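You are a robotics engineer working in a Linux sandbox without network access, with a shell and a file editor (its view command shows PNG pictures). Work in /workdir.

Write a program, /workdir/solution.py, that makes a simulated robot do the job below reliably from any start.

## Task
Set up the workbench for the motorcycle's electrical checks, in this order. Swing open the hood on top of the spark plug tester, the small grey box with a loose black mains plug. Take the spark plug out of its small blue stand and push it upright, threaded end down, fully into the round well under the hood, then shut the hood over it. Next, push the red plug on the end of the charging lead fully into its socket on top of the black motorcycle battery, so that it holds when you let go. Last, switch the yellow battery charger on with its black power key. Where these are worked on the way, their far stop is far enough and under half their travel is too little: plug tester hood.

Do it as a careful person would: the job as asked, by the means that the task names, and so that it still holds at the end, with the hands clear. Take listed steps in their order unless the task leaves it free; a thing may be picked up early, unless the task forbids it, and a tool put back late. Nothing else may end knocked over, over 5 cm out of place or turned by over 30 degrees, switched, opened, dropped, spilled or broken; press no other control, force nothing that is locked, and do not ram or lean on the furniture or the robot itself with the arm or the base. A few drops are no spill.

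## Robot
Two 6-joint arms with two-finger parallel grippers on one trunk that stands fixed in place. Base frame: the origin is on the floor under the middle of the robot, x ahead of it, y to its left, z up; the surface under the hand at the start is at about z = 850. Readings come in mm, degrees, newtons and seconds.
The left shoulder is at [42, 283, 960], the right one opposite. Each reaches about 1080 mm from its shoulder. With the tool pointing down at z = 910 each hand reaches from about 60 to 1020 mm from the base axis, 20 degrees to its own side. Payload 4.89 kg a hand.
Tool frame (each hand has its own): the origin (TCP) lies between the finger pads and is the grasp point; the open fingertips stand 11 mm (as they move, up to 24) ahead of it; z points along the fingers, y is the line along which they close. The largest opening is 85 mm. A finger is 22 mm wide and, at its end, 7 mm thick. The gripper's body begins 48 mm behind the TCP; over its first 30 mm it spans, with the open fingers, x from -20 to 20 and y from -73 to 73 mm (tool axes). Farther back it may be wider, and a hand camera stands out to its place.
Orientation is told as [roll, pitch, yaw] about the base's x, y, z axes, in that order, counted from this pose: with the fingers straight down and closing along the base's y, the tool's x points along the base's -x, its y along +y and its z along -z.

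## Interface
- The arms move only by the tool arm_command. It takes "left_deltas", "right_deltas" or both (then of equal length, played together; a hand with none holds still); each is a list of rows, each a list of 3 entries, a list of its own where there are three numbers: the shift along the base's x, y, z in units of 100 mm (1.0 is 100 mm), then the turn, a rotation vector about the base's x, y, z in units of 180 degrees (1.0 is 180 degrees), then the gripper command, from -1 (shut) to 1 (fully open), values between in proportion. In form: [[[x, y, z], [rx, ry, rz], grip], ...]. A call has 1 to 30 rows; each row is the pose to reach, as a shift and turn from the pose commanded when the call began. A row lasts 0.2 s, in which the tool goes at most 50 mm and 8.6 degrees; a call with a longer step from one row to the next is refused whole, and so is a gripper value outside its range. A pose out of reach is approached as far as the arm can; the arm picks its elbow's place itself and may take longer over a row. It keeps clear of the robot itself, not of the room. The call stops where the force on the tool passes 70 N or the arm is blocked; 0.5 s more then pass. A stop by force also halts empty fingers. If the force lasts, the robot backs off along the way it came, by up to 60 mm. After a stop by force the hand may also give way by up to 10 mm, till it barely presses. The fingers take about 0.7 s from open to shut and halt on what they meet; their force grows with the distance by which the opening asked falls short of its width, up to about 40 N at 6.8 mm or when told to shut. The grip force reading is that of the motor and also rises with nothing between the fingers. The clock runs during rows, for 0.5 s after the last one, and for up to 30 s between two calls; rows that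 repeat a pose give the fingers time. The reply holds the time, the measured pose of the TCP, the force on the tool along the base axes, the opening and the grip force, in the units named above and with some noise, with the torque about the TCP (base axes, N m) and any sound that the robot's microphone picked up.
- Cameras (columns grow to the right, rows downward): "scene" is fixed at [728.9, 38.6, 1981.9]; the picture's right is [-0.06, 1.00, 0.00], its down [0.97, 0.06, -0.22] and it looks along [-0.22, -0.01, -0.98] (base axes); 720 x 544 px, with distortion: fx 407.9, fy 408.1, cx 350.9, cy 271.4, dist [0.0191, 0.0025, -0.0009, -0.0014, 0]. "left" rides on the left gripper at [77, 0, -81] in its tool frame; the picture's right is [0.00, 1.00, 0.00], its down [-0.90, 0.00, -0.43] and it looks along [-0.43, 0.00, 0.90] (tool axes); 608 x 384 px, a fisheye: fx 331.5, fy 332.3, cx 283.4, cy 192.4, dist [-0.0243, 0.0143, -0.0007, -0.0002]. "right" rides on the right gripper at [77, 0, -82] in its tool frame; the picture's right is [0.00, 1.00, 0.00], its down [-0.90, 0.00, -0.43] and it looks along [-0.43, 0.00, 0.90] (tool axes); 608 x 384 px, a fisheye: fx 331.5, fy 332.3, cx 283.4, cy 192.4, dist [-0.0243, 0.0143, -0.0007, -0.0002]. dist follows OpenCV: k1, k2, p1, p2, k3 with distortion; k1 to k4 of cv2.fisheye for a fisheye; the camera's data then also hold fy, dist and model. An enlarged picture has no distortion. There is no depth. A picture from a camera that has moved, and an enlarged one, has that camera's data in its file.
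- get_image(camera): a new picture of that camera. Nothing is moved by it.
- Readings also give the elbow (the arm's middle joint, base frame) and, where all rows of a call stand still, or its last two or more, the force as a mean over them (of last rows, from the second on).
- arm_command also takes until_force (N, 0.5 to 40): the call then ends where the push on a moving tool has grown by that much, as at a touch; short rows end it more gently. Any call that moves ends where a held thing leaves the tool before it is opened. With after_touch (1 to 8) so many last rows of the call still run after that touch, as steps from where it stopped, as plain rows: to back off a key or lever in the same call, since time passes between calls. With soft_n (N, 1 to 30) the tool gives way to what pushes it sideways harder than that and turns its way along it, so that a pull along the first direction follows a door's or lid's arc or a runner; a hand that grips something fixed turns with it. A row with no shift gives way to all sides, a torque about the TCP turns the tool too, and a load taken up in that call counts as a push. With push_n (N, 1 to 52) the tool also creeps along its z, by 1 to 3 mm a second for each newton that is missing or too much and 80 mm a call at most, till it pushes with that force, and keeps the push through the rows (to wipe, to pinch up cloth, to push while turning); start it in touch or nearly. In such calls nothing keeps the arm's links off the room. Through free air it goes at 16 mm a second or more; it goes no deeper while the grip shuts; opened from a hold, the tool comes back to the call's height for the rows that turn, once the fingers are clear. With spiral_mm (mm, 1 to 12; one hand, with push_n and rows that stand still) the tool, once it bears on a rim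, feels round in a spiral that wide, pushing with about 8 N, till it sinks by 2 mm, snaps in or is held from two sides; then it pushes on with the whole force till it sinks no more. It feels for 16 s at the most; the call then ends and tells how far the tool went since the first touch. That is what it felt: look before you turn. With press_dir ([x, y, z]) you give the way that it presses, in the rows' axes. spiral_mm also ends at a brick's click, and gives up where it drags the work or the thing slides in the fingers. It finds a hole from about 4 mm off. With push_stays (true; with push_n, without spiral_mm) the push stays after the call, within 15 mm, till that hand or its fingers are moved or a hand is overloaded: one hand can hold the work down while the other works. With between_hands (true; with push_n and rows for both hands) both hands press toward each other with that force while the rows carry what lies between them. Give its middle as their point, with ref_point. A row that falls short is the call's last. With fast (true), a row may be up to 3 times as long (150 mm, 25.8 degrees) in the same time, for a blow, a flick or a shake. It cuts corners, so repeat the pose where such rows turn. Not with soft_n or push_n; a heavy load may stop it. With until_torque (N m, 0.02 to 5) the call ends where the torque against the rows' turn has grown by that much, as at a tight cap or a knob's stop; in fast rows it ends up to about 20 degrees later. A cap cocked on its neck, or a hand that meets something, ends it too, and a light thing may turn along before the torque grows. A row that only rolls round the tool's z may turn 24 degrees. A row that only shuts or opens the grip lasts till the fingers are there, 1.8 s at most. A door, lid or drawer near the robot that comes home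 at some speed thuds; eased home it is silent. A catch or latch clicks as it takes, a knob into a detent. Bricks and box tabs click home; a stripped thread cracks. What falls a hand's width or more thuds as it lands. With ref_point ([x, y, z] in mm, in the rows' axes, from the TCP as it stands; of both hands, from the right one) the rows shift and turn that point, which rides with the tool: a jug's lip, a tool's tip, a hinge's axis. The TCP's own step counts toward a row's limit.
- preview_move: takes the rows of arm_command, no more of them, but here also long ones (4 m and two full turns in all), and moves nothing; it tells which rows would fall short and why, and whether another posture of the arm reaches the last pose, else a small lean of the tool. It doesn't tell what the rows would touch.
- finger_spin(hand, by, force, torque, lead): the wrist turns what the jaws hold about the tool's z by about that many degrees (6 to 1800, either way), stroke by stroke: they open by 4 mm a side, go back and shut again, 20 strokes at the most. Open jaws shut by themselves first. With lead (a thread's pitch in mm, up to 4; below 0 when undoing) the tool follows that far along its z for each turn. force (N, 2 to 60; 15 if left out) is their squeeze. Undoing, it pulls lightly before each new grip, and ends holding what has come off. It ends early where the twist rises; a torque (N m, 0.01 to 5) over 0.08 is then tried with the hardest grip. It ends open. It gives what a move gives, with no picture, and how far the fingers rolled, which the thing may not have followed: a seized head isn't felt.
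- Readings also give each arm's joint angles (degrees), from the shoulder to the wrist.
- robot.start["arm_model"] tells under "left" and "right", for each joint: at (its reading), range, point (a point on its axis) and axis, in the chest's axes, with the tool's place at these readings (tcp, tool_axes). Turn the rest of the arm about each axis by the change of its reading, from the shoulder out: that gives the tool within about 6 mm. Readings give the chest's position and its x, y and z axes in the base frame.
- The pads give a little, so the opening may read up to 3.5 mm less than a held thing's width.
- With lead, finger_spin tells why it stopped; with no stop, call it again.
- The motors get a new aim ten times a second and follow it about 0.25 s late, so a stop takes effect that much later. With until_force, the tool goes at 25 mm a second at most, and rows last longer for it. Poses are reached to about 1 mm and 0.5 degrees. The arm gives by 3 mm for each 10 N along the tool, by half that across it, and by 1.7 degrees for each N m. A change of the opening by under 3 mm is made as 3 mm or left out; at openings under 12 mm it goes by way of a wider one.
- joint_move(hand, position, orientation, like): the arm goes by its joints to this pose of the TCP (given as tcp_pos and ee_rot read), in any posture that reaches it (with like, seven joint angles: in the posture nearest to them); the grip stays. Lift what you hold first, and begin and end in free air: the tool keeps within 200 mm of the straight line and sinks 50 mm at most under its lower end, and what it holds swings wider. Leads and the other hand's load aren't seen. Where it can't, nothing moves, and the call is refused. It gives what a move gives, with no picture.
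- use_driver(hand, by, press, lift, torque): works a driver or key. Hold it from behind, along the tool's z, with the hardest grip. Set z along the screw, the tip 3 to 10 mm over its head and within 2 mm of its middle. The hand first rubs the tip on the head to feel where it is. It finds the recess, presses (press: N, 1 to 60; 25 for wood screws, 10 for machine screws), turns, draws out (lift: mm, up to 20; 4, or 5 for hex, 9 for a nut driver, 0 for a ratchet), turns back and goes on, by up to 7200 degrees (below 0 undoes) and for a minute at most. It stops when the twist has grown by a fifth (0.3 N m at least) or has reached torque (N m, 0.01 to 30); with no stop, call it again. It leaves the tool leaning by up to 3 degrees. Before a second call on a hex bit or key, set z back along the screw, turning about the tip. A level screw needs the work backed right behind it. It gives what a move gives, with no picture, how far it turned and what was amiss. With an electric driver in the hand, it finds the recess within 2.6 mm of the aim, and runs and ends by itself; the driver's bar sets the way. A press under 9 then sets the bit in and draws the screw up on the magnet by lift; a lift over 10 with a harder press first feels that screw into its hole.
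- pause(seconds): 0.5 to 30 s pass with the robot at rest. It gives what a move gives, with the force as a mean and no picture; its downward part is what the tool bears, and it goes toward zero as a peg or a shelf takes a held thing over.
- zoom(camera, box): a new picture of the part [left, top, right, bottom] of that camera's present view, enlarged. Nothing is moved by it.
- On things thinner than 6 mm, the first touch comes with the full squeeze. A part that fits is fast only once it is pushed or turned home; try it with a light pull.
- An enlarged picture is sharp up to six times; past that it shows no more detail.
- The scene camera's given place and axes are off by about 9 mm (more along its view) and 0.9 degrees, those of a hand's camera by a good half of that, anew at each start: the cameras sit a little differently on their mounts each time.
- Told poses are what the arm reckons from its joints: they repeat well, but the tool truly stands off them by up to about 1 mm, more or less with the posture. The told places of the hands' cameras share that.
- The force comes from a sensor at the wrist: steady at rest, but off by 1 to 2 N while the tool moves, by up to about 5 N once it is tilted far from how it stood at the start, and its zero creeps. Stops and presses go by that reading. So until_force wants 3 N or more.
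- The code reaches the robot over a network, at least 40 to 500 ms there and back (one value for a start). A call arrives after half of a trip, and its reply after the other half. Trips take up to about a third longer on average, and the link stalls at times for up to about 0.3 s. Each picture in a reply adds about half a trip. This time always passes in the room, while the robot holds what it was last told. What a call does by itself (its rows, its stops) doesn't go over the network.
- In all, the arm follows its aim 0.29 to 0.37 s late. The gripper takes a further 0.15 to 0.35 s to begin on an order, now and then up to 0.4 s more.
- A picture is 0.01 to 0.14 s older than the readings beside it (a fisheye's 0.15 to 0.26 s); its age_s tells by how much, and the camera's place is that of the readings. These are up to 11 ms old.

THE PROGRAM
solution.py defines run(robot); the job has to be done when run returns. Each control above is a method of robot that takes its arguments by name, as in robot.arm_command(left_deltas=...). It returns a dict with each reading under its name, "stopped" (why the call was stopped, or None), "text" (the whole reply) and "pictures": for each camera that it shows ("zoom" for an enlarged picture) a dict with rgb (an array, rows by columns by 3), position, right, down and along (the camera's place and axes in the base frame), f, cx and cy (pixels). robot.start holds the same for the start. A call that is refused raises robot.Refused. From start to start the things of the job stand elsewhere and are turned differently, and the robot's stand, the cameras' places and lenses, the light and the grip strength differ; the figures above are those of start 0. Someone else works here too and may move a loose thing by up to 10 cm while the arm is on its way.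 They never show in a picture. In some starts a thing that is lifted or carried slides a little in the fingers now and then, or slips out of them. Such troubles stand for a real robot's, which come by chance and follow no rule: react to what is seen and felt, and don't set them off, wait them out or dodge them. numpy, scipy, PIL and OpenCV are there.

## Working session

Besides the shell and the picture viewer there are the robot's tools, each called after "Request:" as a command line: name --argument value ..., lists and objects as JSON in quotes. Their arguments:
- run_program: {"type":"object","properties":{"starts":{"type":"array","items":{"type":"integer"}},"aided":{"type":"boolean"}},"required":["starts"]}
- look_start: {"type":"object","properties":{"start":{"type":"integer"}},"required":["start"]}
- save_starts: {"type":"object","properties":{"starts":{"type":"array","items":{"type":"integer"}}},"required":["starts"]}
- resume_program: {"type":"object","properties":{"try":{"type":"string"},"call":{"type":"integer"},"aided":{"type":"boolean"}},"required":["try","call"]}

Start 0 reads:
clock: 0.0
left_tcp_pos: [409.8, 237.8, 1276.2]
left_ee_rot: [0.0, 0.1, -0.1]
left_contact_force: [0.0, 0.0, 0.0]
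left_torque: [0.0, 0.0, 0.0]
left_grip_width: 85.1
left_gripper_force: 0.0
left_joint angles: [7.6, -12.7, 0.0, 81.2, 68.4, 90.0, 7.5]
left_elbow: [-34.1, 425.1, 1375.1]
right_tcp_pos: [377.8, -87.9, 1239.8]
right_ee_rot: [0.0, 0.0, 0.0]
right_contact_force: [0.0, 0.0, 0.0]
right_torque: [0.0, 0.0, 0.0]
right_grip_width: 85.1
right_gripper_force: 0.1
right_joint angles: [29.3, -5.4, 0.0, 80.8, 75.4, 90.0, 29.3]
right_elbow: [22.0, -433.1, 1383.0]
chest position: [-0.1, 0.0, 960.1]
chest axes: [[1.0, -0.0002, 0.0], [0.0002, 1.0, 0.0], [0.0, 0.0, 1.0]]
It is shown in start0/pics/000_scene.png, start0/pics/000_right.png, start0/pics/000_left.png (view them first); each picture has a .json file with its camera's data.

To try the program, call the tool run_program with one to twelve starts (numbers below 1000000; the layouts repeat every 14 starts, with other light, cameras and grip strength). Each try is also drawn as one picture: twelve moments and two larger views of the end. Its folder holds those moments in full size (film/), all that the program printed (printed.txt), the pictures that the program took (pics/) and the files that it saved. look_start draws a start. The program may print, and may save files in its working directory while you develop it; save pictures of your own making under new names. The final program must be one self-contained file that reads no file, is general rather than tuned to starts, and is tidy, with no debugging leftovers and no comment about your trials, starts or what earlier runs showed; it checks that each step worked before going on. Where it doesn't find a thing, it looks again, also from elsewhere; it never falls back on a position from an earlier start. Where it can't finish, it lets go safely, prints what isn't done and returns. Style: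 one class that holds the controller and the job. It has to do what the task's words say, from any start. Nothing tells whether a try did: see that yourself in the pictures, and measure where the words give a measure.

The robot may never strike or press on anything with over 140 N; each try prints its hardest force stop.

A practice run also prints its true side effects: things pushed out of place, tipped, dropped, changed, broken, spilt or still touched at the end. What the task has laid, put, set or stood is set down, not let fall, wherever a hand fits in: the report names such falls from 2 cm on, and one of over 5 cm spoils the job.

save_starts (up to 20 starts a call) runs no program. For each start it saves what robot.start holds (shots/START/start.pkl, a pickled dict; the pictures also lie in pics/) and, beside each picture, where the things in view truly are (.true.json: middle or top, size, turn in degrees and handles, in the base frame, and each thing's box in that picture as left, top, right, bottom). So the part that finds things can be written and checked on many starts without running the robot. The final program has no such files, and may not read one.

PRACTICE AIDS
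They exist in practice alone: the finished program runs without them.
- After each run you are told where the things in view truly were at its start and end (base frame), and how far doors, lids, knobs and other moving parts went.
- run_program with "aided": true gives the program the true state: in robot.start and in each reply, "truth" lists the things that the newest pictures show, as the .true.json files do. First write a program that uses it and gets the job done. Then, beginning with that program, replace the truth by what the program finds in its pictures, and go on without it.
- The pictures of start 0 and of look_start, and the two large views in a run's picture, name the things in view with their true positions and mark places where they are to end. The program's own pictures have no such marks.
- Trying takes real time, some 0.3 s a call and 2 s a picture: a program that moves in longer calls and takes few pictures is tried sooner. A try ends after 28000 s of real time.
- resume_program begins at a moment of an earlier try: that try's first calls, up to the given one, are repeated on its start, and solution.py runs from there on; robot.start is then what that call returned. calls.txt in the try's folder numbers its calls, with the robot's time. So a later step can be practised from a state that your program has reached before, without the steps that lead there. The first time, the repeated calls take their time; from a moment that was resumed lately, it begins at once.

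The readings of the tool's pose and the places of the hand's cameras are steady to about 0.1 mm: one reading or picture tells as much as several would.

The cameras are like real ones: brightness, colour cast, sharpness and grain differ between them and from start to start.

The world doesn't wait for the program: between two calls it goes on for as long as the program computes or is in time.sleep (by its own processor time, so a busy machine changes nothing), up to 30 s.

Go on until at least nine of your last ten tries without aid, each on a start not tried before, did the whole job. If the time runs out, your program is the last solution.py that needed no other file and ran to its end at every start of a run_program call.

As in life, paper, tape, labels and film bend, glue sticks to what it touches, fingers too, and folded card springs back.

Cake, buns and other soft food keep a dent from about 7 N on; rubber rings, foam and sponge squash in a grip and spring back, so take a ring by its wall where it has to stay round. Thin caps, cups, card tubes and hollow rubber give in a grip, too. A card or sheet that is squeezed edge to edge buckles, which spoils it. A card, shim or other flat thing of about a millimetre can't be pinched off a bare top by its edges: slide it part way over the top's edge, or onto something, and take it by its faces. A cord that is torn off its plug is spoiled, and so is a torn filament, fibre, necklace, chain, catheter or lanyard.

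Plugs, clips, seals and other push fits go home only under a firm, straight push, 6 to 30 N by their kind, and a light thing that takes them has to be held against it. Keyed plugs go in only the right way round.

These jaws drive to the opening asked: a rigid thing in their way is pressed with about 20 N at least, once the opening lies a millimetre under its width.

```bash
cd /workdir && ls -laR . | head -50 && cat start0/pics/*.json && python3 -c "import cv2, numpy, scipy; print(cv2.__version__, numpy.__version__, scipy.__version__)"; nproc; free -g
```

```text
.:
total 16
drwxr-xr-x  4 agent agent 4096 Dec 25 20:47 .
drwxr-xr-x 22 root  root  4096 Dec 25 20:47 ..
drwxr-xr-x  2 agent agent 4096 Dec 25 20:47 pics
drwxr-xr-x  3 agent agent 4096 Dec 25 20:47 start0

./pics:
total 8
drwxr-xr-x 2 agent agent 4096 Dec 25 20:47 .
drwxr-xr-x 4 agent agent 4096 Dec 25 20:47 ..

./start0:
total 12
drwxr-xr-x 3 agent agent 4096 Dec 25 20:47 .
drwxr-xr-x 4 agent agent 4096 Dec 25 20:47 ..
drwxr-xr-x 2 agent agent 4096 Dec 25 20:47 pics

./start0/pics:
total 1288
drwxr-xr-x 2 agent agent   4096 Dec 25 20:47 .
drwxr-xr-x 3 agent agent   4096 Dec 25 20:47 ..
-rw-r--r-- 1 agent agent    273 Jan  1  1970 000_left.json
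-rw-r--r-- 1 agent agent 327968 Jan  1  1970 000_left.png
-rw-r--r-- 1 agent agent    273 Jan  1  1970 000_right.json
-rw-r--r-- 1 agent agent 340577 Jan  1  1970 000_right.png
-rw-r--r-- 1 agent agent    274 Jan  1  1970 000_scene.json
-rw-r--r-- 1 agent agent 620444 Jan  1  1970 000_scene.png
{"position": [332.2, 238.2, 1358.3], "right": [0.0009, 1.0, -0.0012], "down": [0.9036, -0.0003, 0.4285], "along": [0.4285, -0.0015, -0.9036], "f": 331.5, "cx": 283.4, "cy": 192.4, "fy": 332.3, "dist": [-0.0243, 0.0143, -0.0007, -0.0002], "model": "fisheye", "age_s": 0.221}{"position": [301.1, -87.0, 1321.0], "right": [-0.0005, 1.0, -0.0003], "down": [0.9028, 0.0005, 0.4301], "along": [0.4301, -0.0001, -0.9028], "f": 331.5, "cx": 283.4, "cy": 192.4, "fy": 332.3, "dist": [-0.0243, 0.0143, -0.0007, -0.0002], "model": "fisheye", "age_s": 0.189}{"position": [728.9, 38.6, 1981.9], "right": [-0.0581, 0.9983, 0.0], "down": [0.9739, 0.0567, -0.2198], "along": [-0.2194, -0.0128, -0.9756], "f": 407.9, "cx": 350.9, "cy": 271.4, "fy": 408.1, "dist": [0.0191, 0.0025, -0.0009, -0.0014, 0], "model": "radial", "age_s": 0.049}4.12.0 2.3.5 1.16.1
2
               total        used        free      shared  buff/cache   available
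Mem:               3           0           3           0           0           3
Swap:              0           0           0
```

View /workdir/start0/pics/000_scene.png

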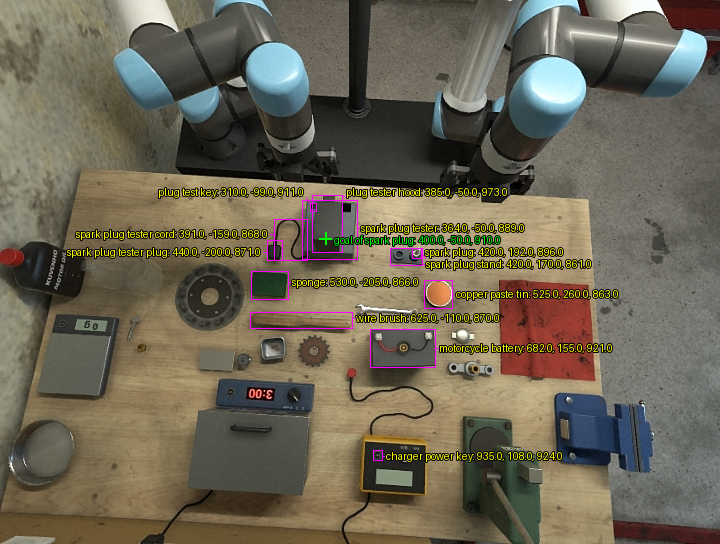

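View /workdir/start0/pics/000_right.png

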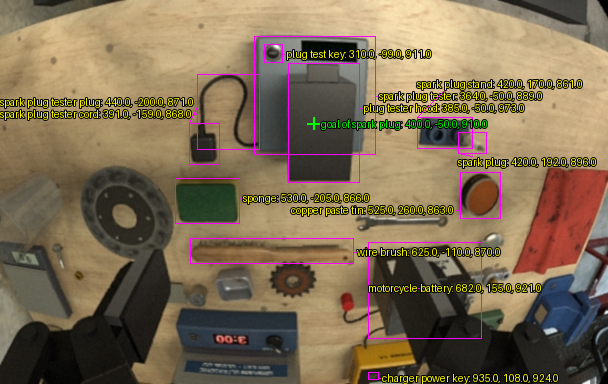

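View /workdir/start0/pics/000_left.png

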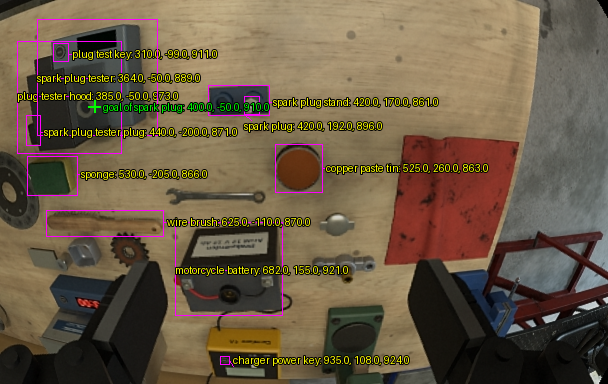

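Request:
save_starts --starts '[0,1,2,3,4,5,6,7,8,9,10,11,12,13,14,15,16,17,18,19]'

```text
shots/0: start.pkl, pics/000_scene.true.json, pics/000_right.true.json, pics/000_left.true.json
shots/1: start.pkl, pics/000_scene.true.json, pics/000_right.true.json, pics/000_left.true.json
shots/2: start.pkl, pics/000_scene.true.json, pics/000_right.true.json, pics/000_left.true.json
shots/3: start.pkl, pics/000_scene.true.json, pics/000_right.true.json, pics/000_left.true.json
shots/4: start.pkl, pics/000_scene.true.json, pics/000_right.true.json, pics/000_left.true.json
shots/5: start.pkl, pics/000_scene.true.json, pics/000_right.true.json, pics/000_left.true.json
shots/6: start.pkl, pics/000_scene.true.json, pics/000_right.true.json, pics/000_left.true.json
shots/7: start.pkl, pics/000_scene.true.json, pics/000_right.true.json, pics/000_left.true.json
shots/8: start.pkl, pics/000_scene.true.json, pics/000_right.true.json, pics/000_left.true.json
shots/9: start.pkl, pics/000_scene.true.json, pics/000_right.true.json, pics/000_left.true.json
shots/10: start.pkl, pics/000_scene.true.json, pics/000_right.true.json, pics/000_left.true.json
shots/11: start.pkl, pics/000_scene.true.json, pics/000_right.true.json, pics/000_left.true.json
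shots/12: start.pkl, pics/000_scene.true.json, pics/000_right.true.json, pics/000_left.true.json
shots/13: start.pkl, pics/000_scene.true.json, pics/000_right.true.json, pics/000_left.true.json
shots/14: start.pkl, pics/000_scene.true.json, pics/000_right.true.json, pics/000_left.true.json
shots/15: start.pkl, pics/000_scene.true.json, pics/000_right.true.json, pics/000_left.true.json
shots/16: start.pkl, pics/000_scene.true.json, pics/000_right.true.json, pics/000_left.true.json
shots/17: start.pkl, pics/000_scene.true.json, pics/000_right.true.json, pics/000_left.true.json
shots/18: start.pkl, pics/000_scene.true.json, pics/000_right.true.json, pics/000_left.true.json
shots/19: start.pkl, pics/000_scene.true.json, pics/000_right.true.json, pics/000_left.true.json
```

```bash
cd /workdir && ls -R shots/0; cat shots/0/pics/000_scene.true.json; echo; python3 -c "
import pickle
d=pickle.load(open('shots/0/start.pkl','rb'))
for k,v in d.items():
    if k=='pictures':
        for c,p in v.items():
            print(c,{a:(b if a!='rgb' else b.shape) for a,b in p.items()})
    else: print(k,':',v)
"; pip list 2>/dev/null
```

```text
shots/0:
pics
start.pkl

shots/0/pics:
000_left.json
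000_left.png
000_left.true.json
000_right.json
000_right.png
000_right.true.json
000_scene.json
000_scene.png
000_scene.true.json
{"time_s": 0.0, "things": [{"name": "plug tester hood", "centre": [385.0, -50.0, 973.0], "handles": [[325.0, -50.0, 1012.0]], "moves": "turns", "axis": [0.0, 1.0, 0.0], "pivot": [438.0, -50.0, 912.0], "now": -0.0, "shut_open": [0.0, 80.0], "box": [312, 195, 342, 252]}, {"name": "spark plug", "centre": [420.0, 192.0, 896.0], "size": [20.0, 21.0, 82.0], "yaw": -90.0, "tilt": 0, "foot_top_z": [855.0, 937.0], "box": [412, 248, 421, 258]}, {"name": "plug tester well", "top": [400.0, -50.0, 910.0], "size": [17.0, 17.0], "yaw": -90.0}, {"name": "motorcycle battery", "centre": [682.0, 155.0, 921.0], "size": [152.0, 89.0, 143.0], "yaw": -85.0, "tilt": 0, "foot_top_z": [850.0, 992.0], "box": [370, 329, 435, 367]}, {"name": "charger power key", "centre": [935.0, 108.0, 924.0], "handles": [[935.0, 108.0, 926.0]], "moves": "slides", "axis": [0.0, 0.0, -1.0], "now": -0.0, "shut_open": [0.0, 2.0], "box": [373, 450, 382, 460]}, {"name": "plug test key", "centre": [310.0, -99.0, 911.0], "handles": [[310.0, -99.0, 912.0]], "moves": "slides", "axis": [0.0, 0.0, -1.0], "now": -0.0, "shut_open": [0.0, 2.0], "box": [310, 203, 316, 211]}, {"name": "spark plug tester", "centre": [364.0, -50.0, 889.0], "size": [140.0, 152.0, 79.0], "yaw": -90.0, "tilt": 0, "foot_top_z": [850.0, 929.0], "box": [302, 200, 357, 259]}, {"name": "spark plug tester cord", "centre": [391.0, -159.0, 868.0], "corners": [[445.0, -145.0, 853.0], [440.0, -110.0, 870.0], [341.0, -155.0, 875.0], [361.0, -195.0, 887.0]], "top_z": 887.0, "box": [274, 219, 307, 260]}, {"name": "spark plug tester plug", "centre": [440.0, -200.0, 871.0], "size": [36.0, 40.0, 43.0], "yaw": -90.0, "tilt": 1, "foot_top_z":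 [850.0, 893.0], "box": [267, 240, 282, 260]}, {"name": "sponge", "centre": [530.0, -205.0, 866.0], "corners": [[560.0, -250.0, 853.0], [560.0, -160.0, 853.0], [500.0, -160.0, 853.0], [500.0, -250.0, 879.0]], "top_z": 882.0, "box": [251, 271, 288, 299]}, {"name": "spark plug stand", "centre": [420.0, 170.0, 861.0], "size": [90.0, 44.0, 23.0], "yaw": -90.0, "tilt": 0, "foot_top_z": [850.0, 873.0], "box": [390, 248, 422, 265]}, {"name": "copper paste tin", "centre": [525.0, 260.0, 863.0], "size": [69.0, 72.0, 26.0], "yaw": -90.0, "tilt": 0, "foot_top_z": [850.0, 876.0], "box": [424, 280, 452, 308]}, {"name": "wire brush", "centre": [625.0, -110.0, 870.0], "size": [266.0, 30.0, 40.0], "yaw": -90.0, "tilt": 0, "foot_top_z": [850.0, 890.0], "handles": [[625.0, -34.0, 883.0]], "box": [250, 312, 352, 328]}]}
stopped : None
text : clock: 0.0
left_tcp_pos: [409.8, 237.8, 1276.2]
left_ee_rot: [0.0, 0.1, -0.1]
left_contact_force: [0.0, 0.0, 0.0]
left_torque: [0.0, 0.0, 0.0]
left_grip_width: 85.1
left_gripper_force: 0.0
left_joint angles: [7.6, -12.7, 0.0, 81.2, 68.4, 90.0, 7.5]
left_elbow: [-34.1, 425.1, 1375.1]
right_tcp_pos: [377.8, -87.9, 1239.8]
right_ee_rot: [0.0, 0.0, 0.0]
right_contact_force: [0.0, 0.0, 0.0]
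right_torque: [0.0, 0.0, 0.0]
right_grip_width: 85.1
right_gripper_force: 0.1
right_joint angles: [29.3, -5.4, 0.0, 80.8, 75.4, 90.0, 29.3]
right_elbow: [22.0, -433.1, 1383.0]
chest position: [-0.1, 0.0, 960.1]
chest axes: [[1.0, -0.0002, 0.0], [0.0002, 1.0, 0.0], [0.0, 0.0, 1.0]]
clock : 0.0
left_tcp_pos : [409.8, 237.8, 1276.2]
left_ee_rot : [0.0, 0.1, -0.1]
left_contact_force : [0.0, 0.0, 0.0]
left_torque : [0.0, 0.0, 0.0]
left_grip_width : 85.1
left_gripper_force : 0.0
left_joint angles : [7.6, -12.7, 0.0, 81.2, 68.4, 90.0, 7.5]
left_elbow : [-34.1, 425.1, 1375.1]
right_tcp_pos : [377.8, -87.9, 1239.8]
right_ee_rot : [0.0, 0.0, 0.0]
right_contact_force : [0.0, 0.0, 0.0]
right_torque : [0.0, 0.0, 0.0]
right_grip_width : 85.1
right_gripper_force : 0.1
right_joint angles : [29.3, -5.4, 0.0, 80.8, 75.4, 90.0, 29.3]
right_elbow : [22.0, -433.1, 1383.0]
chest position : [-0.1, 0.0, 960.1]
chest axes : [[1.0, -0.0002, 0.0], [0.0002, 1.0, 0.0], [0.0, 0.0, 1.0]]
scene {'position': array([ 728.9,   38.6, 1981.9]), 'right': array([-0.0581,  0.9983,  0.    ]), 'down': array([ 0.9739,  0.0567, -0.2198]), 'along': array([-0.2194, -0.0128, -0.9756]), 'f': 407.9, 'cx': 350.9, 'cy': 271.4, 'fy': 408.1, 'dist': array([ 0.0191,  0.0025, -0.0009, -0.0014,  0.    ]), 'model': 'radial', 'age_s': 0.049, 'rgb': (544, 720, 3)}
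right {'position': array([ 301.1,  -87. , 1321. ]), 'right': array([-5.e-04,  1.e+00, -3.e-04]), 'down': array([9.028e-01, 5.000e-04, 4.301e-01]), 'along': array([ 4.301e-01, -1.000e-04, -9.028e-01]), 'f': 331.5, 'cx': 283.4, 'cy': 192.4, 'fy': 332.3, 'dist': array([-0.0243,  0.0143, -0.0007, -0.0002]), 'model': 'fisheye', 'age_s': 0.189, 'rgb': (384, 608, 3)}
left {'position': array([ 332.2,  238.2, 1358.3]), 'right': array([ 9.0e-04,  1.0e+00, -1.2e-03]), 'down': array([ 9.036e-01, -3.000e-04,  4.285e-01]), 'along': array([ 0.4285, -0.0015, -0.9036]), 'f': 331.5, 'cx': 283.4, 'cy': 192.4, 'fy': 332.3, 'dist': array([-0.0243,  0.0143, -0.0007, -0.0002]), 'model': 'fisheye', 'age_s': 0.221, 'rgb': (384, 608, 3)}
arm_model : {'left': {'at': [7.6, -12.74, 0.0, 81.21, 68.39, 89.96, 7.55], 'range': [[-170.0, 170.0], [-95.0, 112.0], [0.0, 0.0], [2.0, 164.0], [-66.0, 273.0], [-170.0, 170.0], [-175.0, 175.0]], 'point': [[60.0, 420.0, 0.0], [41.8, 283.2, 0.0], [41.8, 283.2, 0.0], [-33.8, 425.5, 414.5], [327.7, 377.2, 558.4], [310.9, 251.3, 558.4], [409.8, 238.1, 458.2]], 'axis': [[0.0, 0.0, -1.0], [0.1323, 0.9912, 0.0], [0.0, 0.0, 0.0], [0.1323, 0.9912, 0.0], [-0.1323, -0.9912, 0.0], [0.9912, -0.1323, -0.0015], [0.0016, 0.0006, 1.0]], 'slides': [False, False, False, False, False, False, False], 'tcp': [409.6, 238.0, 316.2], 'tool_axes': [[-1.0, 0.0009, 0.0016], [0.0009, 1.0, -0.0006], [-0.0016, -0.0006, -1.0]]}, 'right': {'at': [29.3, -5.37, 0.0, 80.79, 75.43, 90.01, 29.29], 'range': [[-170.0, 170.0], [-95.0, 112.0], [0.0, 0.0], [2.0, 164.0], [-66.0, 273.0], [-170.0, 170.0], [-175.0, 175.0]], 'point': [[60.0, -420.0, 0.0], [-7.5, -299.7, 0.0], [-7.5, -299.7, 0.0], [21.9, -433.4, 423.1], [352.7, -247.7, 521.8], [290.6, -137.0, 521.8], [377.8, -88.0, 421.8]], 'axis': [[0.0, 0.0, 1.0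], [-0.4894, 0.8721, 0.0], [0.0, 0.0, 0.0], [-0.4894, 0.8721, 0.0], [0.4894, -0.8721, 0.0], [-0.8721, -0.4894, -0.0002], [0.0002, 0.0, -1.0]], 'slides': [False, False, False, False, False, False, False], 'tcp': [377.8, -88.0, 279.8], 'tool_axes': [[-1.0, -0.0002, -0.0002], [-0.0002, 1.0, 0.0], [0.0002, 0.0, -1.0]]}}
```

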